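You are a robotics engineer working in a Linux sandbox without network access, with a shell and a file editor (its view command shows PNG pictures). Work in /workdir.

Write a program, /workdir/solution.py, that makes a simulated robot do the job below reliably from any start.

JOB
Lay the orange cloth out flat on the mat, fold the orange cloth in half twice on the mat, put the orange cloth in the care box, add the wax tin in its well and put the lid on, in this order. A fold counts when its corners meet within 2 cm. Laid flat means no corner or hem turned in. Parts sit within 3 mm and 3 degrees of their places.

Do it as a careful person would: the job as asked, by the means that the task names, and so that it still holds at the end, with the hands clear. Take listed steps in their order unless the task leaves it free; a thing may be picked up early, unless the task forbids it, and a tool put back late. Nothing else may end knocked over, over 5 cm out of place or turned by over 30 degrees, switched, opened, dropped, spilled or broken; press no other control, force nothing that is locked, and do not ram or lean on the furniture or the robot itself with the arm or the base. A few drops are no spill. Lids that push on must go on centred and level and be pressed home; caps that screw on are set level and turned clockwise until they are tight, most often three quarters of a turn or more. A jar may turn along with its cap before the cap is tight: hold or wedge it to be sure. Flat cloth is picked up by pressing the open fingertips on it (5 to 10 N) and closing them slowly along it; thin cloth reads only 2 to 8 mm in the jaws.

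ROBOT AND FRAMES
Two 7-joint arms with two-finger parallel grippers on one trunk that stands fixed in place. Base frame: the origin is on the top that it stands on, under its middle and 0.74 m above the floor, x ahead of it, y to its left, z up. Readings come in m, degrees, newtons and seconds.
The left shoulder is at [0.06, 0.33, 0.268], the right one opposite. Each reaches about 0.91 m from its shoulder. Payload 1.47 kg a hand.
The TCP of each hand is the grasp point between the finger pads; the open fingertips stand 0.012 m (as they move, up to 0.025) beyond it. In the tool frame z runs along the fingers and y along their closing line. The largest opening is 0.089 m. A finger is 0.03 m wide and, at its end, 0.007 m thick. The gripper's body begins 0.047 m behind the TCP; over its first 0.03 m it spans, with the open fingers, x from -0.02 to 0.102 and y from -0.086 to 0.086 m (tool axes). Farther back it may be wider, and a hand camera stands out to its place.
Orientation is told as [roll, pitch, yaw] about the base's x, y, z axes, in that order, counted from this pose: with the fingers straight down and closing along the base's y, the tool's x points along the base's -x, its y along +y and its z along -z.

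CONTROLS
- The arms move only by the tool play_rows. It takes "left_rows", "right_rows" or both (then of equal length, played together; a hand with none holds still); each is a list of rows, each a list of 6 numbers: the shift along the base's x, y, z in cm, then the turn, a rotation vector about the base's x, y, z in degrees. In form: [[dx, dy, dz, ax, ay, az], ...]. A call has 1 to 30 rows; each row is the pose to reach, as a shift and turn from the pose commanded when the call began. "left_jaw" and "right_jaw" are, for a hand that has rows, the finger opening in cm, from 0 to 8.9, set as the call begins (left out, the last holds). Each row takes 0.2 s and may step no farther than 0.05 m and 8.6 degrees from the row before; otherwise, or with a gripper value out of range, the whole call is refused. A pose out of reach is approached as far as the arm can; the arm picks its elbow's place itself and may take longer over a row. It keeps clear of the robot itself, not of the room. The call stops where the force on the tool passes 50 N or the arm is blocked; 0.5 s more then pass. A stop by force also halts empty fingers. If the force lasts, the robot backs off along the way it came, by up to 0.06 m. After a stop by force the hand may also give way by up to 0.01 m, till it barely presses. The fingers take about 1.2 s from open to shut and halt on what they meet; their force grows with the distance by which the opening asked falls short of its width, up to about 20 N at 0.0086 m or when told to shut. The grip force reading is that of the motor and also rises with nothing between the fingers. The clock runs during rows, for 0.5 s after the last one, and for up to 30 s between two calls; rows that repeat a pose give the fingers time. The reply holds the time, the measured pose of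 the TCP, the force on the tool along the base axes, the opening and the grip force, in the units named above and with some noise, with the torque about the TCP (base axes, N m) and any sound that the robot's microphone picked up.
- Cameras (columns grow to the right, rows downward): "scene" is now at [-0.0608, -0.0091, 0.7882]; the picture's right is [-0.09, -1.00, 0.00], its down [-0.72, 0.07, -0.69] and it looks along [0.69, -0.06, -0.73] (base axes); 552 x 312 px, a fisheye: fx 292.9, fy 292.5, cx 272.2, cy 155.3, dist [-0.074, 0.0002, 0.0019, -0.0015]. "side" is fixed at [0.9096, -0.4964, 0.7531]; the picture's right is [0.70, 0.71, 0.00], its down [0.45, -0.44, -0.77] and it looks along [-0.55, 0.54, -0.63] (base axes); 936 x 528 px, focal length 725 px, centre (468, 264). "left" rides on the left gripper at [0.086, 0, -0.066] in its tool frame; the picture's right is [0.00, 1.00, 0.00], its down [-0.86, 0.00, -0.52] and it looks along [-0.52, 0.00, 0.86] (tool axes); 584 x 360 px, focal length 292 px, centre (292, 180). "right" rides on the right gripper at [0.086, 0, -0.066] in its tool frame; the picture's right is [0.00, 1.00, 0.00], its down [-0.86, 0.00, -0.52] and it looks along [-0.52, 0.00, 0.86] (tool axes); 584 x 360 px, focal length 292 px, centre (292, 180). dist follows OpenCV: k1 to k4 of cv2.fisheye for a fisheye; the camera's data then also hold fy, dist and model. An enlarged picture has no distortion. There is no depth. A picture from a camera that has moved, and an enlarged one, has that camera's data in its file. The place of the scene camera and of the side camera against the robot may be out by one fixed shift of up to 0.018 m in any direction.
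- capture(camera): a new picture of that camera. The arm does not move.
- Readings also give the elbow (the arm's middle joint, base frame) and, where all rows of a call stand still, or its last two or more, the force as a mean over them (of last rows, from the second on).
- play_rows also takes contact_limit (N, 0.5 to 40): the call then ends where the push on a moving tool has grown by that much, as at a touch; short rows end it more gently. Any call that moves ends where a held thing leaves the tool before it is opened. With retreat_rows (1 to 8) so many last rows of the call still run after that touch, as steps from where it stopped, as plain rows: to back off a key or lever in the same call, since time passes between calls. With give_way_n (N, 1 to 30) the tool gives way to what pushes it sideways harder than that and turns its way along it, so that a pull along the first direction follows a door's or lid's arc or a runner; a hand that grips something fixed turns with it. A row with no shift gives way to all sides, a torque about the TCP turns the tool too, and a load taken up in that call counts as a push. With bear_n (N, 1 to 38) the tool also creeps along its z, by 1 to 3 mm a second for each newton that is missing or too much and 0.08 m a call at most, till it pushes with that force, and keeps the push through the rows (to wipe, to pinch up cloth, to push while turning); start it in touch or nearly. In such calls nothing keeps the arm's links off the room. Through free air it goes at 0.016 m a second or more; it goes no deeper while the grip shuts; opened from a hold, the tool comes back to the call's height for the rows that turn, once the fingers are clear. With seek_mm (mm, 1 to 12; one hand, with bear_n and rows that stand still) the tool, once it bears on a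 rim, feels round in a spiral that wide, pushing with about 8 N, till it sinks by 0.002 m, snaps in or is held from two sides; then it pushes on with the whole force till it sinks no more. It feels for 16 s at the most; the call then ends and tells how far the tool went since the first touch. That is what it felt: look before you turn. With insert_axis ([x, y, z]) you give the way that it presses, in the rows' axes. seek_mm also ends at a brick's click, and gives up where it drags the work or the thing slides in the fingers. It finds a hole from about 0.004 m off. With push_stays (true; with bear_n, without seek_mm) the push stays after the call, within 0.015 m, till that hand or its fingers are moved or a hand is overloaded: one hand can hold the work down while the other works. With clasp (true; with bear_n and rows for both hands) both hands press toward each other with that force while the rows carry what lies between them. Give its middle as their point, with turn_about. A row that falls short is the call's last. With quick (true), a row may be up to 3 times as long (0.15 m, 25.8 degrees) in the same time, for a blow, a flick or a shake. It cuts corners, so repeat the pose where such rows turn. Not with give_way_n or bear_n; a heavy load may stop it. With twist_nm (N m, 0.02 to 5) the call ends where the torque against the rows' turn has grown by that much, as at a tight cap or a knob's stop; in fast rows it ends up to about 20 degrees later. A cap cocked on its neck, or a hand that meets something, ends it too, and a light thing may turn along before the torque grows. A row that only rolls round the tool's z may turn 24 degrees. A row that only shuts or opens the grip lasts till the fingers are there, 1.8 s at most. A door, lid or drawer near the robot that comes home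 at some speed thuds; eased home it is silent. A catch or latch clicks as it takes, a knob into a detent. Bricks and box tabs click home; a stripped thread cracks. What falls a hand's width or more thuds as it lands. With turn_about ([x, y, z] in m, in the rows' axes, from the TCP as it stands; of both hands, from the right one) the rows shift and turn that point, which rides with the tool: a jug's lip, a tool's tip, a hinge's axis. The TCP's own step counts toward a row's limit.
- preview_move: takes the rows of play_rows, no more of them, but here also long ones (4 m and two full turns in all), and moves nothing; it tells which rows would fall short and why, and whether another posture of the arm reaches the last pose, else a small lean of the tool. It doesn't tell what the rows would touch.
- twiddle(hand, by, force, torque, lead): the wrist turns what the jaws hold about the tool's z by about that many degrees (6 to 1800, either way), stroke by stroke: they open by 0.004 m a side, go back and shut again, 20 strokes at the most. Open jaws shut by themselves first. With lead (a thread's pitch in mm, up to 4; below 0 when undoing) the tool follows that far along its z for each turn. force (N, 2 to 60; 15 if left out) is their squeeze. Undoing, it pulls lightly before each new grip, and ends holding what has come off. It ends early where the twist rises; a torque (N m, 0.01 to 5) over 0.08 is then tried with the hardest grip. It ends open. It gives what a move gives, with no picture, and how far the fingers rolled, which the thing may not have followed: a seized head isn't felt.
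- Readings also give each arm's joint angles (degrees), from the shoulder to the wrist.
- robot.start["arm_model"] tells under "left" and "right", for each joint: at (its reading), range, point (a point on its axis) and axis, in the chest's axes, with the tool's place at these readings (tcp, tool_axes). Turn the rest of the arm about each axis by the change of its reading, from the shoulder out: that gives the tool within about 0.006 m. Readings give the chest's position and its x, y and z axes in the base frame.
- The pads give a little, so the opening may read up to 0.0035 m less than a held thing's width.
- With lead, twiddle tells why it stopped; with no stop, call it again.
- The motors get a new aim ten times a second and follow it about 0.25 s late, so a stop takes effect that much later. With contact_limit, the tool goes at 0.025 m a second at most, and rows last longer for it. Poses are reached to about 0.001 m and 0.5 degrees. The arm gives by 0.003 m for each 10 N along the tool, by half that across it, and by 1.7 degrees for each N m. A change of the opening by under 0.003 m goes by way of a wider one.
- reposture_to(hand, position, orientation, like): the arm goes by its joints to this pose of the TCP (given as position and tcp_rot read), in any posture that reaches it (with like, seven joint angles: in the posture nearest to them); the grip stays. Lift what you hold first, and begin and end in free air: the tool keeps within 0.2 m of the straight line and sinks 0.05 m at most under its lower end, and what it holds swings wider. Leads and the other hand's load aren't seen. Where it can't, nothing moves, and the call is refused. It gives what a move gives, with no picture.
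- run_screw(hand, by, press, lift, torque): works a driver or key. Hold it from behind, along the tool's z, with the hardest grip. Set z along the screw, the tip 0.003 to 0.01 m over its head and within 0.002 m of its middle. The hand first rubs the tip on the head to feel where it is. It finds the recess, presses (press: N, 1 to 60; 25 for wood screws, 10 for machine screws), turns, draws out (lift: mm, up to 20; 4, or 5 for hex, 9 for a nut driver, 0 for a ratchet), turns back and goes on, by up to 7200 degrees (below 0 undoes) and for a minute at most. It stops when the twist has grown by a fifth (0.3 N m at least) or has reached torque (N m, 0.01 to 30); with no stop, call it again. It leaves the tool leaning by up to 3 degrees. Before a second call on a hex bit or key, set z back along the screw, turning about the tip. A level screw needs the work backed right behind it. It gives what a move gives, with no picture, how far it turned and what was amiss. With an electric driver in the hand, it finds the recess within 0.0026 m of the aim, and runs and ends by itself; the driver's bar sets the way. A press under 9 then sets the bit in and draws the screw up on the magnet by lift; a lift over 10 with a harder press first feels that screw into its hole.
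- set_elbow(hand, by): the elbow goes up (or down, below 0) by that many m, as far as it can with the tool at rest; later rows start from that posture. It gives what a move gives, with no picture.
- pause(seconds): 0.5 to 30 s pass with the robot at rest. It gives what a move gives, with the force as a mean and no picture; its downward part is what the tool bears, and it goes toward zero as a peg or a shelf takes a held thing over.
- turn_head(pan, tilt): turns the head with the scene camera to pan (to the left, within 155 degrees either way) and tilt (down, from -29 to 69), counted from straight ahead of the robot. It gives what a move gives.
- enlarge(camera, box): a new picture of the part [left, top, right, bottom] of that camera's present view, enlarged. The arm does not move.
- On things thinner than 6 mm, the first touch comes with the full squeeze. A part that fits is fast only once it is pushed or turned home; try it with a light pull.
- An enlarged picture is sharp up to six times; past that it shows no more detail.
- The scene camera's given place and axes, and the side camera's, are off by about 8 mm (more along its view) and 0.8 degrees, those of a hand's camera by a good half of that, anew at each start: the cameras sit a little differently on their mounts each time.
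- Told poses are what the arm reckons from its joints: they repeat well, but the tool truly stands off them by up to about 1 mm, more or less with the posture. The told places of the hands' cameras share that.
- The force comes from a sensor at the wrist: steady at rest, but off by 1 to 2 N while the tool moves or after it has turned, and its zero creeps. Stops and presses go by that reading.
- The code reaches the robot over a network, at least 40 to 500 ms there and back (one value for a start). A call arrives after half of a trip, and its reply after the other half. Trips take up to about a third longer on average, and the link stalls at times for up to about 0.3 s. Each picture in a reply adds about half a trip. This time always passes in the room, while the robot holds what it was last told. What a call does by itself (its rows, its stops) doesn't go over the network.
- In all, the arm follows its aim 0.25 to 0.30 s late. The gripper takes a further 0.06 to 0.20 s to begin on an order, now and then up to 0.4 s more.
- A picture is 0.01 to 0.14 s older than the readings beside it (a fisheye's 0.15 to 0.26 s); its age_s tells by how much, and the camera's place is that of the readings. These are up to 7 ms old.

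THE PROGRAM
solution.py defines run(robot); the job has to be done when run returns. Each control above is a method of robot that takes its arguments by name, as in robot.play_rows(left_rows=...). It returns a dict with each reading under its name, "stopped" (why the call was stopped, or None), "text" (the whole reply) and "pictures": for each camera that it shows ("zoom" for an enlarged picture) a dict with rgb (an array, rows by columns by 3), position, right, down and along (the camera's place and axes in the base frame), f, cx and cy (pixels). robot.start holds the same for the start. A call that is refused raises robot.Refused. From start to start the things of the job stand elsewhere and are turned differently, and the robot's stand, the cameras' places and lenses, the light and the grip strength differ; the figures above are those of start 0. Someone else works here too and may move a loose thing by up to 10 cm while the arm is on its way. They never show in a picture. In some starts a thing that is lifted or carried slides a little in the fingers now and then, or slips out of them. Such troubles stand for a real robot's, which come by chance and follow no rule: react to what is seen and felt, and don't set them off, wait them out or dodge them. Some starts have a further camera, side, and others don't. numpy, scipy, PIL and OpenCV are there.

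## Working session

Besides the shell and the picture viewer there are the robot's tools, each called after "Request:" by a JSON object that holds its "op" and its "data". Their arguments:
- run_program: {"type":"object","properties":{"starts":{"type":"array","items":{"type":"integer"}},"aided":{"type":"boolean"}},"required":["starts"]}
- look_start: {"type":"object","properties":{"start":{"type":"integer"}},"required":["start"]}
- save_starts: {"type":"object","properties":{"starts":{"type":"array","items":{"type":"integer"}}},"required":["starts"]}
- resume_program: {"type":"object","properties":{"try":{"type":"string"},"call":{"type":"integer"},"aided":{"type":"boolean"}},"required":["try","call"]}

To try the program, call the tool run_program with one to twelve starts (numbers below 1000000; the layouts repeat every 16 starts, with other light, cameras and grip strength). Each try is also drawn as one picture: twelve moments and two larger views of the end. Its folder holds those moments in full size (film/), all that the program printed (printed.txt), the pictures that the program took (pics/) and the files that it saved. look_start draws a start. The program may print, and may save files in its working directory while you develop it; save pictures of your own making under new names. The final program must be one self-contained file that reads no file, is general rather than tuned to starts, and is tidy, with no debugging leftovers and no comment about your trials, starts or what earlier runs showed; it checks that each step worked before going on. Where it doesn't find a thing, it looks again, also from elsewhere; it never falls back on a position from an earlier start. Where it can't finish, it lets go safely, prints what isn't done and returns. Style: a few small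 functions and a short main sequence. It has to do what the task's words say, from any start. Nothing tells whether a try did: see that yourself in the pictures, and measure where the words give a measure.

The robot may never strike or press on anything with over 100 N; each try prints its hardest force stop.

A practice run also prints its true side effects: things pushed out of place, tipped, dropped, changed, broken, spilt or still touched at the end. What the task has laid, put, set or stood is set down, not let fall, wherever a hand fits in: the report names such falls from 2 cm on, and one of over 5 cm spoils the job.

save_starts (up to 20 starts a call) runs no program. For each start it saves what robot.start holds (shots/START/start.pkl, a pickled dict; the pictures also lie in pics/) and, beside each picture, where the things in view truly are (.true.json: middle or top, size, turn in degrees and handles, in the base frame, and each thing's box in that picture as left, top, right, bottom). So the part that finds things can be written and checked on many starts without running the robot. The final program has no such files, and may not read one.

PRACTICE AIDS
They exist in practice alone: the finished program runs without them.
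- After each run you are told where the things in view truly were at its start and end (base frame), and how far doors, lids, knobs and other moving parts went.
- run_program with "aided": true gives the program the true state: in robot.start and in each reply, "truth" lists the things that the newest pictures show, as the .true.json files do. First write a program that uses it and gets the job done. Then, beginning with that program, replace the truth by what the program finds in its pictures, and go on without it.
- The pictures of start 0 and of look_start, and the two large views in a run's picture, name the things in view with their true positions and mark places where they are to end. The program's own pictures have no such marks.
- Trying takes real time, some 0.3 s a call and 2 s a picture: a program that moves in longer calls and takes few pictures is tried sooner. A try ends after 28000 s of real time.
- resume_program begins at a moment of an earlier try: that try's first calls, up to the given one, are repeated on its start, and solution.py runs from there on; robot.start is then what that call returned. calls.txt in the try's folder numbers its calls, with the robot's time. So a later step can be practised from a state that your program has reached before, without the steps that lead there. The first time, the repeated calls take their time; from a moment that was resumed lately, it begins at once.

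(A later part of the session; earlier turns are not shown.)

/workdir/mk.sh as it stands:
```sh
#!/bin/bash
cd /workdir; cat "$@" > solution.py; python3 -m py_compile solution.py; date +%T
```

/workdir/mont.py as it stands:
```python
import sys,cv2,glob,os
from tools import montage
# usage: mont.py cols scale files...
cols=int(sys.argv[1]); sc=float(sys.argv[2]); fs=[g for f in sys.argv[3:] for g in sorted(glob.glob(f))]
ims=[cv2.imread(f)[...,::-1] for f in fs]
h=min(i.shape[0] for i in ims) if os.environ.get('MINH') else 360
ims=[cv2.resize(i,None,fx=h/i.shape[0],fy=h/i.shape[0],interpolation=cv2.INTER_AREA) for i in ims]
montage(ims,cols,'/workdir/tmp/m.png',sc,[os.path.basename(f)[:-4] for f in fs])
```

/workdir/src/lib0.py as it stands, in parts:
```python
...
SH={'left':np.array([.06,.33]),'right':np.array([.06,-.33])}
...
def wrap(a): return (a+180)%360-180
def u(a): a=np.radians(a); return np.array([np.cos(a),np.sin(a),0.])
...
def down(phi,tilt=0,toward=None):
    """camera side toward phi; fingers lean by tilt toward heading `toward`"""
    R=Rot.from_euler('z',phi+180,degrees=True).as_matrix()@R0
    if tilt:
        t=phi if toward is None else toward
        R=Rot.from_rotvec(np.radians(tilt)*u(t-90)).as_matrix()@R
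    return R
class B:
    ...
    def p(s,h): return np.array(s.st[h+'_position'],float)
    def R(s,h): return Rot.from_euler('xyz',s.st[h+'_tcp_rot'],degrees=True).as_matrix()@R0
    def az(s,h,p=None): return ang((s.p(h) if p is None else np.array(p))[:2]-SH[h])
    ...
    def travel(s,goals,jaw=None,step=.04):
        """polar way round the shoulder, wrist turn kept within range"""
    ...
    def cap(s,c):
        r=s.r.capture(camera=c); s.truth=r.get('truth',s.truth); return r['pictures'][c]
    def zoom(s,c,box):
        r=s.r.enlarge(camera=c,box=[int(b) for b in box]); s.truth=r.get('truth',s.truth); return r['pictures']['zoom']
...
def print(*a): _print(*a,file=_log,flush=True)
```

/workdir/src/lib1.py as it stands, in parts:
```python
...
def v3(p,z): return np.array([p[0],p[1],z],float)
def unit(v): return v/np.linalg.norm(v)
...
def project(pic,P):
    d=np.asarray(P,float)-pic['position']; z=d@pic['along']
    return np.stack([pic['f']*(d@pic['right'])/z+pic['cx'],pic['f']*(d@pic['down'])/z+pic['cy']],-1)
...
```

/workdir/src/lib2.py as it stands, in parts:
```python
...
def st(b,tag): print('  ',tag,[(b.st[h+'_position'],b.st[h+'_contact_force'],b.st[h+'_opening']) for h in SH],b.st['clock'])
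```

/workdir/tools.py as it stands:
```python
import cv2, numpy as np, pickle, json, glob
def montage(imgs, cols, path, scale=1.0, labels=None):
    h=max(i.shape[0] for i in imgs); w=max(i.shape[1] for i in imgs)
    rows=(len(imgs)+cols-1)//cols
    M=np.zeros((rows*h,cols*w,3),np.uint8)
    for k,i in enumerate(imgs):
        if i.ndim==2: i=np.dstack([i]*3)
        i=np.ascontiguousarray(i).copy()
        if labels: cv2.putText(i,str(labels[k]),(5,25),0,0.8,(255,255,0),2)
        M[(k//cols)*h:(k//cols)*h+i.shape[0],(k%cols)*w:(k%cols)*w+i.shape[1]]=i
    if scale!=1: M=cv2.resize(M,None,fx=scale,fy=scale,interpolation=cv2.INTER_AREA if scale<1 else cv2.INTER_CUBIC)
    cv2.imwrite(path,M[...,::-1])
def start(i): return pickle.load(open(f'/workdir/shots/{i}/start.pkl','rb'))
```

Request:
{"op": "resume_program", "data": {"try": "runs/021_start9", "call": 200, "aided": true}}

```text
start 9: the program ran to its end; ended at 400 s after 11 calls; force stops 0; side effects: none; picture: runs/022_start9/film.png
truly, at the start (base frame, m): orange cloth middle [0.372, -0.189, 0.017], its own corners [[0.357, -0.3, 0.001], [0.364, -0.204, 0.001], [0.281, -0.125, 0.001], [0.492, -0.16, 0.001]], 33% lying open; mat top [0.29, 0.18, 0.003], turned 90.0 degrees; care box top [0.359, 0.505, 0.005], turned 90.0 degrees; wax tin middle [0.153, -0.107, 0.016], turned -87.0 degrees; box lid middle [0.009, 0.589, 0.02], turned 49.0 degrees; care box middle [0.329, 0.505, 0.028], turned 90.0 degrees; oil flask middle [0.233, 0.474, 0.018], turned 90.0 degrees
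truly, at the end (base frame, m): orange cloth middle [0.342, 0.498, 0.014], its own corners [[0.266, 0.461, 0.01], [0.306, 0.427, 0.01], [0.299, 0.435, 0.006], [0.271, 0.439, 0.019]], 23% lying open; mat top [0.29, 0.18, 0.003], turned 90.0 degrees; care box top [0.359, 0.505, 0.005], turned 90.0 degrees; wax tin middle [0.153, -0.107, 0.016], turned -87.0 degrees; box lid middle [0.009, 0.589, 0.02], turned 49.0 degrees; care box middle [0.329, 0.505, 0.028], turned 90.0 degrees; oil flask middle [0.233, 0.474, 0.018], turned 90.0 degrees
```

```bash
cd /workdir; R=runs/022_start9; cat $R/log.txt; python3 mont.py 4 0.8 $R/pics/*zoom.png $R/dbg*.png; tail -1 $R/calls.txt
```

```text
   up [([0.37, 0.1787, 0.2198], [0.2, -0.1, -0.1], 0.0024), ([0.3007, -0.2997, 0.2999], [-0.3, 0.1, -0.5], 0.0219)] 388.7
  own  [[0.301, 0.17, 0.088], [0.316, 0.208, 0.051], [0.315, 0.218, 0.064], [0.297, 0.167, 0.067]] 0.1 0.213
   in [([0.3606, 0.5505, 0.0418], [1.1, -0.6, 5.2], 0.0027), ([0.3007, -0.2997, 0.2999], [-0.1, 0.1, 0.1], 0.0219)] 393.7
  own  [[0.268, 0.458, 0.012], [0.305, 0.424, 0.01], [0.298, 0.433, 0.006], [0.271, 0.436, 0.019]] 0.22 0.046
  own  [[0.266, 0.461, 0.01], [0.306, 0.427, 0.01], [0.299, 0.435, 0.006], [0.271, 0.439, 0.019]] 0.23 0.041
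  cloth [[0.266, 0.461, 0.01], [0.306, 0.427, 0.01], [0.299, 0.435, 0.006], [0.271, 0.439, 0.019]] 0.23 0.041 area 0.232 t 399.3
211 399.5 s capture
```

View /workdir/tmp/m.png

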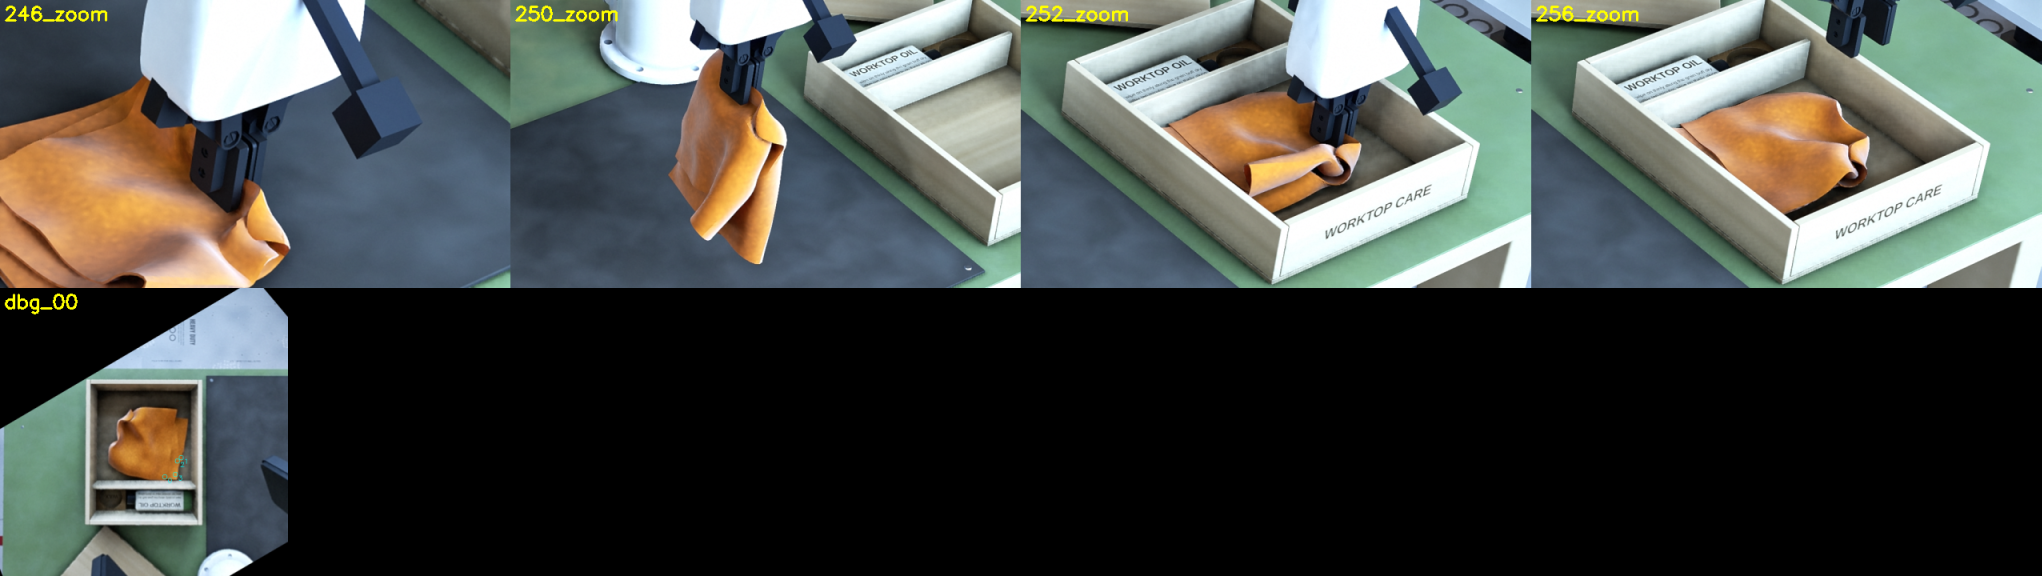

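```bash
cd /workdir && cat > src/e18.py <<'EOF'
def view(b,c,height,turn=0,tilt=21,h='left',tag=''):
    phi=b.az(h,c)+turn; R=down(phi,tilt); p=v3(c,height)-R@np.array([.086,0,-.066])
    b.travel({h:(p,R)},step=.05,jaw={h:.089})
    pic=b.cap(h); print(tag,np.round(np.linalg.norm(b.p(h)-p),3),b.st[h+'_joint angles'],b.st[h+'_elbow'],b.st['clock'])
    D[tag]=dict(pic=pic,truth=b.truth,p=b.p(h),R=b.R(h)); return pic
D={}
def run(robot):
    b=B(robot); T={t['name']+('' if 'centre' in t else '_top'):t for t in b.truth}
    b.travel({'right':([.3,-.45,.3],down(-10))},step=.05)
    for a in (80,15,-45):
        view(b,SH['left']+u(a)[:2]*.35,.55,tag='s%d'%a); T.update({t['name']+('' if 'centre' in t else '_top'):t for t in b.truth})
    m=np.array(T['mat_top']['top'])[:2]; k=SH['left']+unit(m-SH['left'])*max(.33,np.linalg.norm(m-SH['left']))
    view(b,k,.5,-65,tag='m1'); view(b,k,.45,65,tag='m2')
    c=np.array(T['care box']['centre'])[:2]; y=T['care box']['yaw']
    pic=view(b,c,.38,0,tag='b1'); wl=c+u(y)[:2]*.07+u(y+90)[:2]*.097
    pic=view(b,wl,.3,wrap(y-90-b.az('left',wl)),tilt=15,tag='w1'); q=project(pic,v3(wl,.02)); D['w1z']=dict(pic=b.zoom('left',[q[0]-81,q[1]-50,q[0]+81,q[1]+50]))
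    c=np.array(T['box lid']['centre'])[:2]; k=SH['left']+unit(c-SH['left'])*max(.3,np.linalg.norm(c-SH['left'])); view(b,k,.42,0,tag='l1')
    D['T']=T; pickle.dump(D,open('data.pkl','wb'))
EOF
./mk.sh src/lib[0-9].py src/e18.py
```

```text
08:19:16
```

Request:
{"op": "run_program", "data": {"starts": [0,1,2,3,4,5,6,7,8,10,13,14], "aided": true}}

```text
start 0: the program crashed; ended at 25 s after 12 calls; force stops 0; side effects: none; picture: runs/023_start0/film.png
truly, at the start (base frame, m): orange cloth middle [0.223, -0.203, 0.02], its own corners [[0.155, -0.285, 0.001], [0.232, -0.215, 0.001], [0.22, -0.117, 0.001], [0.168, -0.154, 0.034]], 22% lying open; mat top [0.403, 0.064, 0.003], turned 45.0 degrees; care box top [0.681, 0.245, 0.005], turned 45.0 degrees; wax tin middle [0.056, -0.077, 0.016], turned 25.0 degrees; box lid middle [0.394, 0.484, 0.02], turned -58.0 degrees; oil flask middle [0.57, 0.312, 0.018], turned 45.0 degrees
truly, at the end (base frame, m): orange cloth middle [0.223, -0.203, 0.02], its own corners [[0.155, -0.285, 0.001], [0.232, -0.215, 0.001], [0.22, -0.117, 0.001], [0.168, -0.154, 0.034]], 22% lying open; mat top [0.403, 0.064, 0.003], turned 45.0 degrees; care box top [0.681, 0.245, 0.005], turned 45.0 degrees; wax tin middle [0.056, -0.077, 0.016], turned 25.0 degrees; box lid middle [0.394, 0.484, 0.02], turned -58.0 degrees
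Traceback (most recent call last):
  File "solution.py", line 506, in run
    c=np.array(T['care box']['centre'])[:2]; y=T['care box']['yaw']
               ~^^^^^^^^^^^^
KeyError: 'care box'

start 1: the program ran to its end; ended at 37 s after 19 calls; force stops 0; side effects: none; picture: runs/023_start1/film.png
truly, at the start (base frame, m): orange cloth middle [0.193, -0.182, 0.018], its own corners [[0.171, -0.296, 0.004], [0.229, -0.208, 0.002], [0.15, -0.085, 0.001], [0.113, -0.187, 0.023]], 25% lying open; mat top [0.403, 0.064, 0.003], turned 45.0 degrees; care box top [0.681, 0.245, 0.005], turned 45.0 degrees; wax tin middle [0.107, -0.023, 0.016], turned 157.0 degrees; box lid middle [0.485, 0.556, 0.02], turned -18.0 degrees; oil flask middle [0.57, 0.312, 0.018], turned 45.0 degrees; care box middle [0.66, 0.266, 0.028], turned 45.0 degrees
truly, at the end (base frame, m): orange cloth middle [0.193, -0.182, 0.018], its own corners [[0.171, -0.296, 0.004], [0.229, -0.208, 0.002], [0.15, -0.085, 0.001], [0.113, -0.187, 0.023]], 25% lying open; mat top [0.403, 0.064, 0.003], turned 45.0 degrees; care box top [0.681, 0.245, 0.005], turned 45.0 degrees; wax tin middle [0.107, -0.023, 0.016], turned 157.0 degrees; box lid middle [0.485, 0.556, 0.02], turned -18.0 degrees; oil flask middle [0.57, 0.312, 0.018], turned 45.0 degrees

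start 2: the program ran to its end; ended at 29 s after 18 calls; force stops 0; side effects: none; picture: runs/023_start2/film.png
truly, at the start (base frame, m): orange cloth middle [0.18, -0.14, 0.021], its own corners [[0.123, -0.242, 0.001], [0.181, -0.156, 0.001], [0.136, -0.042, 0.001], [0.274, -0.172, 0.001]], 27% lying open; mat top [0.403, 0.064, 0.003], turned 45.0 degrees; care box top [0.681, 0.245, 0.005], turned 45.0 degrees; wax tin middle [0.237, 0.33, 0.016], turned 64.0 degrees; box lid middle [0.488, 0.581, 0.02], turned 144.0 degrees; oil flask middle [0.57, 0.312, 0.018], turned 45.0 degrees; care box middle [0.66, 0.266, 0.028], turned 45.0 degrees
truly, at the end (base frame, m): orange cloth middle [0.18, -0.14, 0.021], its own corners [[0.123, -0.242, 0.001], [0.181, -0.156, 0.001], [0.136, -0.042, 0.001], [0.274, -0.172, 0.001]], 27% lying open; mat top [0.403, 0.064, 0.003], turned 45.0 degrees; care box top [0.681, 0.245, 0.005], turned 45.0 degrees; wax tin middle [0.237, 0.33, 0.016], turned 64.0 degrees; box lid middle [0.488, 0.581, 0.02], turned 144.0 degrees; oil flask middle [0.57, 0.312, 0.018], turned 45.0 degrees

start 3: the program ran to its end; ended at 36 s after 19 calls; force stops 0; side effects: none; picture: runs/023_start3/film.png
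truly, at the start (base frame, m): orange cloth middle [0.226, -0.206, 0.02], its own corners [[0.228, -0.321, 0.001], [0.264, -0.239, 0.001], [0.175, -0.099, 0.001], [0.162, -0.204, 0.034]], 23% lying open; mat top [0.403, 0.064, 0.003], turned 45.0 degrees; care box top [0.681, 0.245, 0.005], turned 45.0 degrees; wax tin middle [0.102, -0.055, 0.016], turned -109.0 degrees; box lid middle [0.399, 0.476, 0.02], turned 73.0 degrees; oil flask middle [0.57, 0.312, 0.018], turned 45.0 degrees; care box middle [0.66, 0.266, 0.028], turned 45.0 degrees
truly, at the end (base frame, m): orange cloth middle [0.226, -0.206, 0.02], its own corners [[0.228, -0.321, 0.001], [0.264, -0.239, 0.001], [0.175, -0.099, 0.001], [0.162, -0.204, 0.034]], 23% lying open; mat top [0.403, 0.064, 0.003], turned 45.0 degrees; care box top [0.681, 0.245, 0.005], turned 45.0 degrees; wax tin middle [0.102, -0.055, 0.016], turned -109.0 degrees; box lid middle [0.399, 0.476, 0.02], turned 73.0 degrees; oil flask middle [0.57, 0.312, 0.018], turned 45.0 degrees

start 4: the program ran to its end; ended at 30 s after 18 calls; force stops 0; side effects: none; picture: runs/023_start4/film.png
truly, at the start (base frame, m): orange cloth middle [0.379, -0.179, 0.02], its own corners [[0.411, -0.291, 0.001], [0.414, -0.195, 0.004], [0.278, -0.149, 0.001], [0.458, -0.134, 0.001]], 28% lying open; mat top [0.29, 0.18, 0.003], turned 90.0 degrees; care box top [0.358, 0.505, 0.005], turned 90.0 degrees; wax tin middle [0.108, -0.1, 0.016], turned 55.0 degrees; box lid middle [-0.012, 0.545, 0.02], turned 16.0 degrees; care box middle [0.329, 0.505, 0.028], turned 90.0 degrees; oil flask middle [0.232, 0.474, 0.018], turned 90.0 degrees
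truly, at the end (base frame, m): orange cloth middle [0.379, -0.179, 0.02], its own corners [[0.411, -0.291, 0.001], [0.414, -0.195, 0.004], [0.278, -0.149, 0.001], [0.458, -0.134, 0.001]], 28% lying open; mat top [0.29, 0.18, 0.003], turned 90.0 degrees; care box top [0.358, 0.505, 0.005], turned 90.0 degrees; wax tin middle [0.108, -0.1, 0.016], turned 55.0 degrees; box lid middle [-0.012, 0.545, 0.02], turned 16.0 degrees; oil flask middle [0.232, 0.474, 0.018], turned 90.0 degrees

start 5: the program ran to its end; ended at 31 s after 18 calls; force stops 0; side effects: none; picture: runs/023_start5/film.png
truly, at the start (base frame, m): orange cloth middle [0.236, -0.235, 0.024], its own corners [[0.205, -0.338, 0.001], [0.241, -0.246, 0.006], [0.192, -0.133, 0.001], [0.259, -0.289, 0.027]], 19% lying open; mat top [0.403, 0.064, 0.003], turned 45.0 degrees; care box top [0.681, 0.245, 0.005], turned 45.0 degrees; wax tin middle [0.091, -0.183, 0.016], turned 107.0 degrees; box lid middle [0.493, 0.57, 0.02], turned -161.0 degrees; oil flask middle [0.57, 0.312, 0.018], turned 45.0 degrees; care box middle [0.66, 0.266, 0.028], turned 45.0 degrees
truly, at the end (base frame, m): orange cloth middle [0.236, -0.235, 0.024], its own corners [[0.205, -0.338, 0.001], [0.241, -0.246, 0.006], [0.192, -0.133, 0.001], [0.259, -0.289, 0.027]], 19% lying open; mat top [0.403, 0.064, 0.003], turned 45.0 degrees; care box top [0.681, 0.245, 0.005], turned 45.0 degrees; wax tin middle [0.091, -0.183, 0.016], turned 107.0 degrees; box lid middle [0.493, 0.57, 0.02], turned -161.0 degrees; oil flask middle [0.57, 0.312, 0.018], turned 45.0 degrees

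start 6: the program crashed; ended at 23 s after 11 calls; force stops 0; side effects: none; picture: runs/023_start6/film.png
truly, at the start (base frame, m): orange cloth middle [0.228, -0.233, 0.019], its own corners [[0.193, -0.342, 0.003], [0.236, -0.241, 0.001], [0.18, -0.147, 0.001], [0.177, -0.265, 0.046]], 23% lying open; mat top [0.403, 0.064, 0.003], turned 45.0 degrees; care box top [0.681, 0.245, 0.005], turned 45.0 degrees; wax tin middle [0.246, 0.36, 0.016], turned -136.0 degrees; box lid middle [0.442, 0.51, 0.02], turned -124.0 degrees
truly, at the end (base frame, m): orange cloth middle [0.228, -0.233, 0.019], its own corners [[0.193, -0.342, 0.003], [0.236, -0.241, 0.001], [0.18, -0.147, 0.001], [0.177, -0.265, 0.046]], 23% lying open; mat top [0.403, 0.064, 0.003], turned 45.0 degrees; care box top [0.681, 0.245, 0.005], turned 45.0 degrees; wax tin middle [0.246, 0.36, 0.016], turned -136.0 degrees; box lid middle [0.442, 0.51, 0.02], turned -124.0 degrees
Traceback (most recent call last):
  File "solution.py", line 506, in run
    c=np.array(T['care box']['centre'])[:2]; y=T['care box']['yaw']
               ~^^^^^^^^^^^^
KeyError: 'care box'

start 7: the program ran to its end; ended at 38 s after 19 calls; force stops 0; side effects: none; picture: runs/023_start7/film.png
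truly, at the start (base frame, m): orange cloth middle [0.209, -0.176, 0.02], its own corners [[0.148, -0.266, 0.006], [0.24, -0.213, 0.002], [0.208, -0.081, 0.001], [0.164, -0.203, 0.064]], 23% lying open; mat top [0.403, 0.064, 0.003], turned 45.0 degrees; care box top [0.681, 0.245, 0.005], turned 45.0 degrees; wax tin middle [0.094, 0.063, 0.016], turned -118.0 degrees; box lid middle [0.473, 0.528, 0.02], turned -26.0 degrees; oil flask middle [0.57, 0.312, 0.018], turned 45.0 degrees; care box middle [0.66, 0.266, 0.028], turned 45.0 degrees
truly, at the end (base frame, m): orange cloth middle [0.209, -0.176, 0.02], its own corners [[0.148, -0.266, 0.006], [0.24, -0.213, 0.002], [0.208, -0.081, 0.001], [0.164, -0.203, 0.064]], 23% lying open; mat top [0.403, 0.064, 0.003], turned 45.0 degrees; care box top [0.681, 0.245, 0.005], turned 45.0 degrees; wax tin middle [0.094, 0.063, 0.016], turned -118.0 degrees; box lid middle [0.473, 0.528, 0.02], turned -26.0 degrees; oil flask middle [0.57, 0.312, 0.018], turned 45.0 degrees

start 8: the program ran to its end; ended at 32 s after 18 calls; force stops 0; side effects: none; picture: runs/023_start8/film.png
truly, at the start (base frame, m): orange cloth middle [0.259, -0.222, 0.023], its own corners [[0.194, -0.311, 0.001], [0.282, -0.239, 0.002], [0.234, -0.137, 0.001], [0.287, -0.286, 0.032]], 20% lying open; mat top [0.403, 0.064, 0.003], turned 45.0 degrees; care box top [0.681, 0.245, 0.005], turned 45.0 degrees; wax tin middle [0.297, 0.349, 0.016], turned 73.0 degrees; box lid middle [0.469, 0.557, 0.02], turned -18.0 degrees; oil flask middle [0.57, 0.312, 0.018], turned 45.0 degrees; care box middle [0.66, 0.266, 0.028], turned 45.0 degrees
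truly, at the end (base frame, m): orange cloth middle [0.259, -0.222, 0.023], its own corners [[0.194, -0.311, 0.001], [0.282, -0.239, 0.002], [0.234, -0.137, 0.001], [0.287, -0.286, 0.032]], 20% lying open; mat top [0.403, 0.064, 0.003], turned 45.0 degrees; care box top [0.681, 0.245, 0.005], turned 45.0 degrees; wax tin middle [0.297, 0.349, 0.016], turned 73.0 degrees; box lid middle [0.469, 0.557, 0.02], turned -18.0 degrees; oil flask middle [0.57, 0.312, 0.018], turned 45.0 degrees

start 10: the program ran to its end; ended at 33 s after 18 calls; force stops 0; side effects: none; picture: runs/023_start10/film.png
truly, at the start (base frame, m): orange cloth middle [0.314, -0.096, 0.02], its own corners [[0.33, -0.219, 0.001], [0.349, -0.124, 0.001], [0.231, -0.045, 0.001], [0.348, -0.014, 0.004]], 23% lying open; mat top [0.29, 0.18, 0.003], turned 90.0 degrees; care box top [0.358, 0.505, 0.005], turned 90.0 degrees; wax tin middle [0.139, -0.157, 0.016], turned -67.0 degrees; box lid middle [0.008, 0.579, 0.02], turned -139.0 degrees; care box middle [0.329, 0.505, 0.028], turned 90.0 degrees; oil flask middle [0.232, 0.474, 0.018], turned 90.0 degrees
truly, at the end (base frame, m): orange cloth middle [0.314, -0.096, 0.02], its own corners [[0.33, -0.219, 0.001], [0.349, -0.124, 0.001], [0.231, -0.045, 0.001], [0.348, -0.014, 0.004]], 23% lying open; mat top [0.29, 0.18, 0.003], turned 90.0 degrees; care box top [0.358, 0.505, 0.005], turned 90.0 degrees; wax tin middle [0.139, -0.157, 0.016], turned -67.0 degrees; box lid middle [0.008, 0.579, 0.02], turned -139.0 degrees; oil flask middle [0.232, 0.474, 0.018], turned 90.0 degrees; care box middle [0.329, 0.505, 0.028], turned 90.0 degrees

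start 13: the program ran to its end; ended at 34 s after 18 calls; force stops 0; side effects: none; picture: runs/023_start13/film.png
truly, at the start (base frame, m): orange cloth middle [0.349, -0.117, 0.021], its own corners [[0.431, -0.186, 0.001], [0.383, -0.111, 0.002], [0.252, -0.11, 0.001], [0.328, -0.058, 0.045]], 20% lying open; mat top [0.29, 0.18, 0.003], turned 90.0 degrees; care box top [0.359, 0.505, 0.005], turned 90.0 degrees; wax tin middle [0.055, -0.079, 0.016], turned 78.0 degrees; box lid middle [-0.011, 0.614, 0.02], turned 64.0 degrees; care box middle [0.329, 0.505, 0.028], turned 90.0 degrees; oil flask middle [0.233, 0.474, 0.018], turned 90.0 degrees
truly, at the end (base frame, m): orange cloth middle [0.349, -0.117, 0.021], its own corners [[0.431, -0.186, 0.001], [0.383, -0.111, 0.002], [0.252, -0.11, 0.001], [0.328, -0.058, 0.045]], 20% lying open; mat top [0.29, 0.18, 0.003], turned 90.0 degrees; care box top [0.359, 0.505, 0.005], turned 90.0 degrees; wax tin middle [0.055, -0.079, 0.016], turned 78.0 degrees; box lid middle [-0.011, 0.614, 0.02], turned 64.0 degrees; oil flask middle [0.233, 0.474, 0.018], turned 90.0 degrees

start 14: the program ran to its end; ended at 29 s after 18 calls; force stops 0; side effects: none; picture: runs/023_start14/film.png
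truly, at the start (base frame, m): orange cloth middle [0.228, -0.239, 0.025], its own corners [[0.222, -0.348, 0.001], [0.234, -0.231, 0.001], [0.178, -0.154, 0.001], [0.219, -0.282, 0.091]], 20% lying open; mat top [0.403, 0.064, 0.003], turned 45.0 degrees; care box top [0.681, 0.245, 0.005], turned 45.0 degrees; wax tin middle [0.135, -0.011, 0.016], turned -37.0 degrees; box lid middle [0.485, 0.55, 0.02], turned -80.0 degrees; oil flask middle [0.57, 0.312, 0.018], turned 45.0 degrees; care box middle [0.66, 0.266, 0.028], turned 45.0 degrees
truly, at the end (base frame, m): orange cloth middle [0.228, -0.239, 0.025], its own corners [[0.222, -0.348, 0.001], [0.234, -0.231, 0.001], [0.178, -0.154, 0.001], [0.219, -0.282, 0.091]], 20% lying open; mat top [0.403, 0.064, 0.003], turned 45.0 degrees; care box top [0.681, 0.245, 0.005], turned 45.0 degrees; wax tin middle [0.135, -0.011, 0.016], turned -37.0 degrees; box lid middle [0.485, 0.55, 0.02], turned -80.0 degrees; oil flask middle [0.57, 0.312, 0.018], turned 45.0 degrees
```

```bash
cd /workdir; ls; ls src runs | head -150; cat src/lib0.py src/lib1.py
```

```text
__pycache__
dbg.py
mk.sh
mont.py
pics
runs
shots
solution.py
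src
start0
tmp
tools.py
tr.py
runs:
002_start4
003_start4
004_start4
005_start0
005_start1
005_start12
005_start2
005_start4
005_start9
006_start4
007_start0
007_start1
007_start11
007_start2
007_start4
007_start9
008_start9
009_start9
010_start9
011_start9
012_start9
013_start9
014_start9
015_start9
016_start9
017_start9
018_start9
019_start9
020_start9
021_start9
022_start9
023_start0
023_start1
023_start10
023_start13
023_start14
023_start2
023_start3
023_start4
023_start5
023_start6
023_start7
023_start8

src:
e1.py
e10.py
e11.py
e12.py
e13.py
e14.py
e15.py
e16.py
e17.py
e18.py
e2.py
e3.py
e4.py
e5.py
e6.py
e7.py
e8.py
e9.py
lib0.py
lib1.py
lib2.py
lib3.py
lib4.py
lib5.py
lib6.py
lib7.py
lib8.py
lib9.py
import numpy as np, cv2, json, time, pickle
from scipy.spatial.transform import Rotation as Rot, Slerp
np.set_printoptions(precision=4, suppress=True, linewidth=160)
SH={'left':np.array([.06,.33]),'right':np.array([.06,-.33])}
R0=np.diag([-1.,1,-1])
def wrap(a): return (a+180)%360-180
def u(a): a=np.radians(a); return np.array([np.cos(a),np.sin(a),0.])
def ang(v): return np.degrees(np.arctan2(v[1],v[0]))
def down(phi,tilt=0,toward=None):
    """camera side toward phi; fingers lean by tilt toward heading `toward`"""
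    R=Rot.from_euler('z',phi+180,degrees=True).as_matrix()@R0
    if tilt:
        t=phi if toward is None else toward
        R=Rot.from_rotvec(np.radians(tilt)*u(t-90)).as_matrix()@R
    return R
class B:
    def __init__(s,robot):
        s.r=robot; s.st=robot.start; s.truth=robot.start.get('truth')
    def upd(s,r):
        if 'left_position' in r:
            s.st=r; _tr.write('%.1f '%r['clock']+' | '.join('%s %s F%s o%s q%s'%tuple(r[h+k] for k in ('_position','_tcp_rot','_contact_force','_opening','_joint angles')) for h in SH)+'\n'); _tr.flush()
        if r.get('stopped'): print('   STOP',r['clock'],r['stopped'][:110])
        return r
    def p(s,h): return np.array(s.st[h+'_position'],float)
    def R(s,h): return Rot.from_euler('xyz',s.st[h+'_tcp_rot'],degrees=True).as_matrix()@R0
    def az(s,h,p=None): return ang((s.p(h) if p is None else np.array(p))[:2]-SH[h])
    def show(s,tag=''):
        for h in SH: print(tag,h,'t',s.st['clock'],s.st[h+'_position'],s.st[h+'_tcp_rot'],'F',s.st[h+'_contact_force'],'open',s.st[h+'_opening'],s.st[h+'_gripper_force'],'q',s.st[h+'_joint angles'])
    def play(s,paths,jaw=None,**kw):
        n=len(next(iter(paths.values())))
        base={h:(s.p(h),s.R(h)) for h in paths}
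        for i in range(0,n,30):
            a={}
            for h,P in paths.items():
                p0,Ra=base[h]
                a[h+'_rows']=[[*((p-p0)*100),*Rot.from_matrix(R@Ra.T).as_rotvec(degrees=True)] for p,R in P[i:i+30]]
                a[h+'_rows']=np.round(a[h+'_rows'],3).tolist()
                if jaw and h in jaw and i==0: a[h+'_jaw']=jaw[h]*100
                base[h]=P[min(i+29,n-1)]
            r=s.upd(s.r.play_rows(**a,**kw))
            if r['stopped']: break
        return r
    def line(s,way,step=.04,astep=8,jaw=None,**kw):
        """way: {hand:[(p,R or None),...]}"""
        cur={h:(s.p(h),s.R(h)) for h in way}; paths={h:[] for h in way}
        for k in range(len(next(iter(way.values())))):
            nx={h:(np.array(way[h][k][0],float),cur[h][1] if way[h][k][1] is None else way[h][k][1]) for h in way}
            n=max(1,*[int(np.ceil(max(np.linalg.norm(nx[h][0]-cur[h][0])/step,np.degrees(Rot.from_matrix(nx[h][1]@cur[h][1].T).magnitude())/astep))) for h in way])
            for h in way:
                rv=Rot.from_matrix(nx[h][1]@cur[h][1].T).as_rotvec()
                for t in np.arange(1,n+1)/n:
                    paths[h].append((cur[h][0]+(nx[h][0]-cur[h][0])*t,Rot.from_rotvec(rv*t).as_matrix()@cur[h][1]))
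            cur=nx
        return s.play(paths,jaw,**kw)
    def split(s,R):
        z=R[:,2]; ax=np.cross([0,0,-1.],z); n=np.linalg.norm(ax)
        rv=ax/n*np.arctan2(n,-z[2]) if n>1e-9 else np.zeros(3)
        return ang((Rot.from_rotvec(-rv).as_matrix()@R)[:,0]),rv
    def travel(s,goals,jaw=None,step=.04):
        """polar way round the shoulder, wrist turn kept within range"""
        f={};n=1
        for h,(p,R) in goals.items():
            p=np.array(p,float); p0=s.p(h); ph0,rv0=s.split(s.R(h)); ph1,rv1=s.split(R)
            a0,a1=s.az(h),s.az(h,p); j7=s.st[h+'_joint angles'][6]*(1 if h=='left' else -1)
            r0=j7+wrap(ph0-a0-j7); r1=wrap(ph1-a1)
            A=np.array([np.linalg.norm(p0[:2]-SH[h]),a0,p0[2],r0,*rv0]); Bq=np.array([np.linalg.norm(p[:2]-SH[h]),a1,p[2],r1,*rv1])
            def at(t,A=A,Bq=Bq,h=h):
                q=A+(Bq-A)*t
                return np.array([*SH[h],q[2]])+q[0]*u(q[1]),Rot.from_rotvec(q[4:]).as_matrix()@down(q[1]+q[3])
            f[h]=at
            P=[at(t) for t in np.linspace(0,1,21)]
            n=max(n,int(np.ceil(20*max(max(np.linalg.norm(b[0]-a[0])/step,np.degrees(Rot.from_matrix(b[1]@a[1].T).magnitude())/8) for a,b in zip(P,P[1:])))))
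        return s.play({h:[f[h](t) for t in np.arange(1,n+1)/n] for h in goals},jaw)
    def rows(s,h,rows,jaw=None,**kw):
        a={h+'_rows':rows}
        if jaw is not None: a[h+'_jaw']=jaw*100
        return s.upd(s.r.play_rows(**a,**kw))
    def cap(s,c):
        r=s.r.capture(camera=c); s.truth=r.get('truth',s.truth); return r['pictures'][c]
    def zoom(s,c,box):
        r=s.r.enlarge(camera=c,box=[int(b) for b in box]); s.truth=r.get('truth',s.truth); return r['pictures']['zoom']
    def thing(s,n):
        return [t for t in s.truth if t['name']==n][-1]
def lookpose(target,dist,phi,slant=0):
    """TCP pose whose camera looks at target from dist; slant 0 = straight down"""
    R=down(phi,31.2-slant)
    al=R@np.array([-.518,0,.855]); c=np.array(target)-al*dist
    return c-R@np.array([.086,0,-.066]),R
Z=[0,0,0,0,0,0]
_log=open('log.txt','w'); _tr=open('trace.txt','w')
_print=print
def print(*a): _print(*a,file=_log,flush=True)
L=0.30
UP=np.array([0,0,1.])
def v3(p,z): return np.array([p[0],p[1],z],float)
def unit(v): return v/np.linalg.norm(v)
def lean(h,p,phi):
    d=np.array(p[:2])-SH[h]; r=np.linalg.norm(d); az=ang(d)
    if r<.195: return down(phi,np.degrees(np.arcsin((.195-r)/.25)),az+180)
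    for t in np.arange(0,60,.5):
        a=np.radians(t); wr=r-.247*np.sin(a)-.076*np.cos(a); wz=p[2]+.247*np.cos(a)-.076*np.sin(a)-.268
        if np.hypot(wr,wz)<.625: break
    return down(phi,t,az)
def project(pic,P):
    d=np.asarray(P,float)-pic['position']; z=d@pic['along']
    return np.stack([pic['f']*(d@pic['right'])/z+pic['cx'],pic['f']*(d@pic['down'])/z+pic['cy']],-1)
def ray(pic,uv):
    uv=np.asarray(uv,float)
    return pic['along']+((uv[...,0]-pic['cx'])/pic['f'])[...,None]*pic['right']+((uv[...,1]-pic['cy'])/pic['f'])[...,None]*pic['down']
def onplane(pic,uv,z):
    d=ray(pic,uv); return pic['position']+d*((z-pic['position'][2])/d[...,2])[...,None]
def orange(rgb):
    f=cv2.GaussianBlur(rgb,(0,0),.8).astype(np.float32)+4; r,g,bl=f[...,0],f[...,1],f[...,2]
    return ((r>1.15*g)&(r>1.5*bl)&(g>bl*.95)&(g>.25*r)).astype(np.uint8)
class Top:
    """top view, 1 mm a pixel; up is +x, left is +y"""
    def __init__(s,pic,c,z=.006,half=.3):
        s.c=np.array(c[:2],float); s.n=int(half*2000); s.half=half; s.z=z
        j,i=np.meshgrid(np.arange(s.n),np.arange(s.n))
        uv=project(pic,np.dstack([s.xy(np.dstack([j,i])),np.full(i.shape,z)])).astype(np.float32)
        s.rgb=cv2.remap(pic['rgb'],uv[...,0]-.5,uv[...,1]-.5,cv2.INTER_LINEAR)
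        m=cv2.morphologyEx(orange(s.rgb),cv2.MORPH_CLOSE,np.ones((5,5),np.uint8))
        m=cv2.morphologyEx(m,cv2.MORPH_OPEN,np.ones((3,3),np.uint8))
        cs=cv2.findContours(m,cv2.RETR_EXTERNAL,cv2.CHAIN_APPROX_NONE)[0]
        k=max(cs,key=cv2.contourArea); s.mask=cv2.drawContours(np.zeros_like(m),[k],-1,1,-1)
        s.area=s.mask.sum()*1e-6; s.out=s.xy(k[:,0]); s.mid=s.xy(np.argwhere(s.mask).mean(0)[::-1])
    def xy(s,px): px=np.asarray(px,float); return s.c+s.half-px[...,::-1]/1000
    def px(s,xy): return ((s.c+s.half-np.asarray(xy,float)[...,:2])*1000)[...,::-1]
def resample(P,step=.002):
    P=np.vstack([P,P[:1]]); d=np.r_[0,np.cumsum(np.linalg.norm(np.diff(P,axis=0),axis=1))]
    t=np.arange(0,d[-1],step); return np.c_[np.interp(t,d,P[:,0]),np.interp(t,d,P[:,1])]
def cross(a,b): return a[...,0]*b[...,1]-a[...,1]*b[...,0]
def tips(top):
    P=resample(top.out)
    if cross(P,np.roll(P,-1,0)).sum()<0: P=P[::-1]
    def angle(k):
        a=np.roll(P,k,0)-P; c=np.roll(P,-k,0)-P
        return np.degrees(np.arctan2(cross(c,a),(a*c).sum(1)))%360,np.degrees(np.arctan2(c[:,1],c[:,0]))
    a1,_=angle(8); a2,d2=angle(20); sc=(a1+a2)/2; out=[]
    for i in range(len(P)):
        if sc[i]<140 and sc[i]<=sc[np.arange(i-12,i+13)%len(P)].min():
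            out.append(dict(p=P[i],a=a2[i],a1=a1[i],b=u(d2[i]+a2[i]/2)[:2],i=i))
    return out,P
N=[0]
def debug(b,top,T,marks=(),txt=''):
    im=top.rgb.copy(); I=lambda p:tuple(int(x) for x in top.px(p))
    for t in T: cv2.putText(im,'%d'%t['a'],I(t['p']-t['b']*.02),0,.5,(255,255,255),1)
    try:
        for k,c in enumerate(b.thing('orange cloth')['own_corners']): cv2.circle(im,I(c),5,(0,255,255),1); cv2.putText(im,str(k),tuple(np.add(I(c),(6,12))),0,.45,(0,255,255),1)
    except Exception: pass
    for p,phi in marks:
        for sg in (-1,1):
            q=np.array(p[:2])+sg*u(phi+90)[:2]*.026; cv2.line(im,I(q-u(phi)[:2]*.015),I(q+u(phi)[:2]*.015),(255,0,255),4)
    cv2.putText(im,txt,(5,590),0,.9,(255,255,0),2)
    cv2.imwrite('dbg_%02d.png'%N[0],im[...,::-1]); N[0]+=1
PARK={'left':([.33,.42,.3],20),'right':([.3,-.3,.3],0)}
def look(b,c,h='left',height=.54):
    o='right' if h=='left' else 'left'
    phi=b.az(h,c); R=down(phi,21); p=v3(c,height)-R@np.array([.086,0,-.066])
    b.travel({h:(p,R),o:(PARK[o][0],down(PARK[o][1]))},step=.05,jaw={h:.089})
    pic=b.cap(h); top=Top(pic,c)
    try:
        t=b.thing('orange cloth'); print('  cloth',t['own_corners'],t['lies_open'],t['top_z'],'area %.3f'%(top.area/L/L),'t',b.st['clock'])
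    except Exception: pass
    return top
def pinch(b,spots,w=.045,force=6):
    b.travel({h:(v3(s[0],.09),lean(h,v3(s[0],.09),s[1])) for h,s in spots.items()},jaw={h:w for h in spots},step=.05)
    b.line({h:[(v3(s[0],.027),lean(h,v3(s[0],.027),s[1]))] for h,s in spots.items()},step=.025)
    b.upd(b.r.play_rows(**{h+'_rows':[Z]*3 for h in spots},bear_n=force)); z=[(b.p(h)[2],b.st[h+'_contact_force'][2]) for h in spots]
    b.upd(b.r.play_rows(**{h+'_rows':[Z]*5 for h in spots},**{h+'_jaw':0 for h in spots},bear_n=force))
    print('  pinch',z,[(b.p(h)[2],b.st[h+'_contact_force'][2],b.st[h+'_opening']) for h in spots],b.st['clock'])
    return all(b.st[h+'_opening']>.0007 for h in spots)
def release(b,hs,w=.04):
    b.upd(b.r.play_rows(**{h+'_rows':[Z]*2 for h in hs},**{h+'_jaw':w*100 for h in hs}))
    b.line({h:[(b.p(h)+UP*.1,None)] for h in hs},step=.035)
def pick_phi(b,h,p,axis):
    return min([axis,axis+180],key=lambda a:abs(wrap(a-b.az(h,p))))
def drag1(b,h,p,phi,end,d,w):
    """pinch at p, lift, lay down along d to end"""
    if not pinch(b,{h:(p,phi)},w): release(b,[h]); return False
    b.line({h:[(v3(p,.2),None)]},step=.05)
    s=v3(end-d*.42,.45); phi=b.az(h,(s[:2]+end)/2); phi=pick_phi(b,h,(s[:2]+end)/2,ang(d))
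    b.travel({h:(s,lean(h,s,phi))},step=.05)
    W=[v3(end-d*k,z) for k,z in ((.36,.38),(.2,.2),(.07,.07),(0,.04))]
    b.line({h:[(q,lean(h,q,phi)) for q in W]},step=.04)
    release(b,[h]); return True
def pair_path(b,keys,phis,step=.04,**kw):
    """keys: (centre3, heading right->left, span); phis: hand turn against the heading"""
    way={h:[] for h in SH}
    for c,th,sp in keys:
        for h,sg in (('left',1),('right',-1)):
            p=c+sg*u(th)*sp/2; way[h].append((p,lean(h,p,th+phis[h])))
    return b.line(way,step=step,**kw)
def lay2(b,pr,pl,O,es,side):
    """side: +1 when the cloth's body lies toward heading+90 (the robot's side)"""
    th=ang(pl-pr); th=es+wrap(th-es); sp=np.linalg.norm(pl-pr); c=(pl+pr)/2
    best=None
    for ol in (0,180):
        for orr in (0,180):
            m=max(abs(wrap(th+ol-b.az('left',pl))),abs(wrap(th+ol-b.az('left',pl))+es-th+b.az('left',pl)+20),abs(wrap(th+orr-b.az('right',pr))),abs(wrap(th+orr-b.az('right',pr))+es-th+b.az('right',pr)-50))
            m+=100*(ol==180 and orr==0)
            if best is None or m<best[0]: best=(m,{'left':ol,'right':orr})
    phis=best[1]
    if not pinch(b,{'left':(pl,th+phis['left']),'right':(pr,th+phis['right'])}): release(b,SH); return False
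    d=-side*u(es+90)[:2]; mid=O+u(es-90)[:2]*.02
    keys=[(v3(c,.15),th,sp)]+[(v3(c+(mid-c)*t,.2+.17*t),th+(es-th)*t,sp) for t in (.33,.66,1)]
    pair_path(b,keys,phis,.05)
    if sp<.215: pair_path(b,[(v3(mid,.37),es,sp)],phis)
    r=pair_path(b,[(v3(mid,.37),es,.40)],phis,.01,contact_limit=3)
    sp2=np.linalg.norm(b.p('left')-b.p('right')); print('  span %.3f -> %.3f'%(sp,sp2),[(b.st[h+'_contact_force'],b.st[h+'_opening']) for h in SH],b.st['clock'])
    sp=sp2-.012
    b.upd(b.r.turn_head(pan=10,tilt=52)) if N[0]<0 else 0
    b.cap('side'); print('  hang',b.thing('orange cloth')['own_corners'],b.p('left'),b.p('right'))
    end=O+d*.122
    sh=-u(es)[:2]*.0
    keys=[(v3(end-d*k,z),es,sp) for k,z in ((.29,.35),(.27,.29),(.2,.2),(.11,.11),(.04,.05),(0,.032))]
    pair_path(b,keys,phis,.035)
    release(b,SH); return True
```

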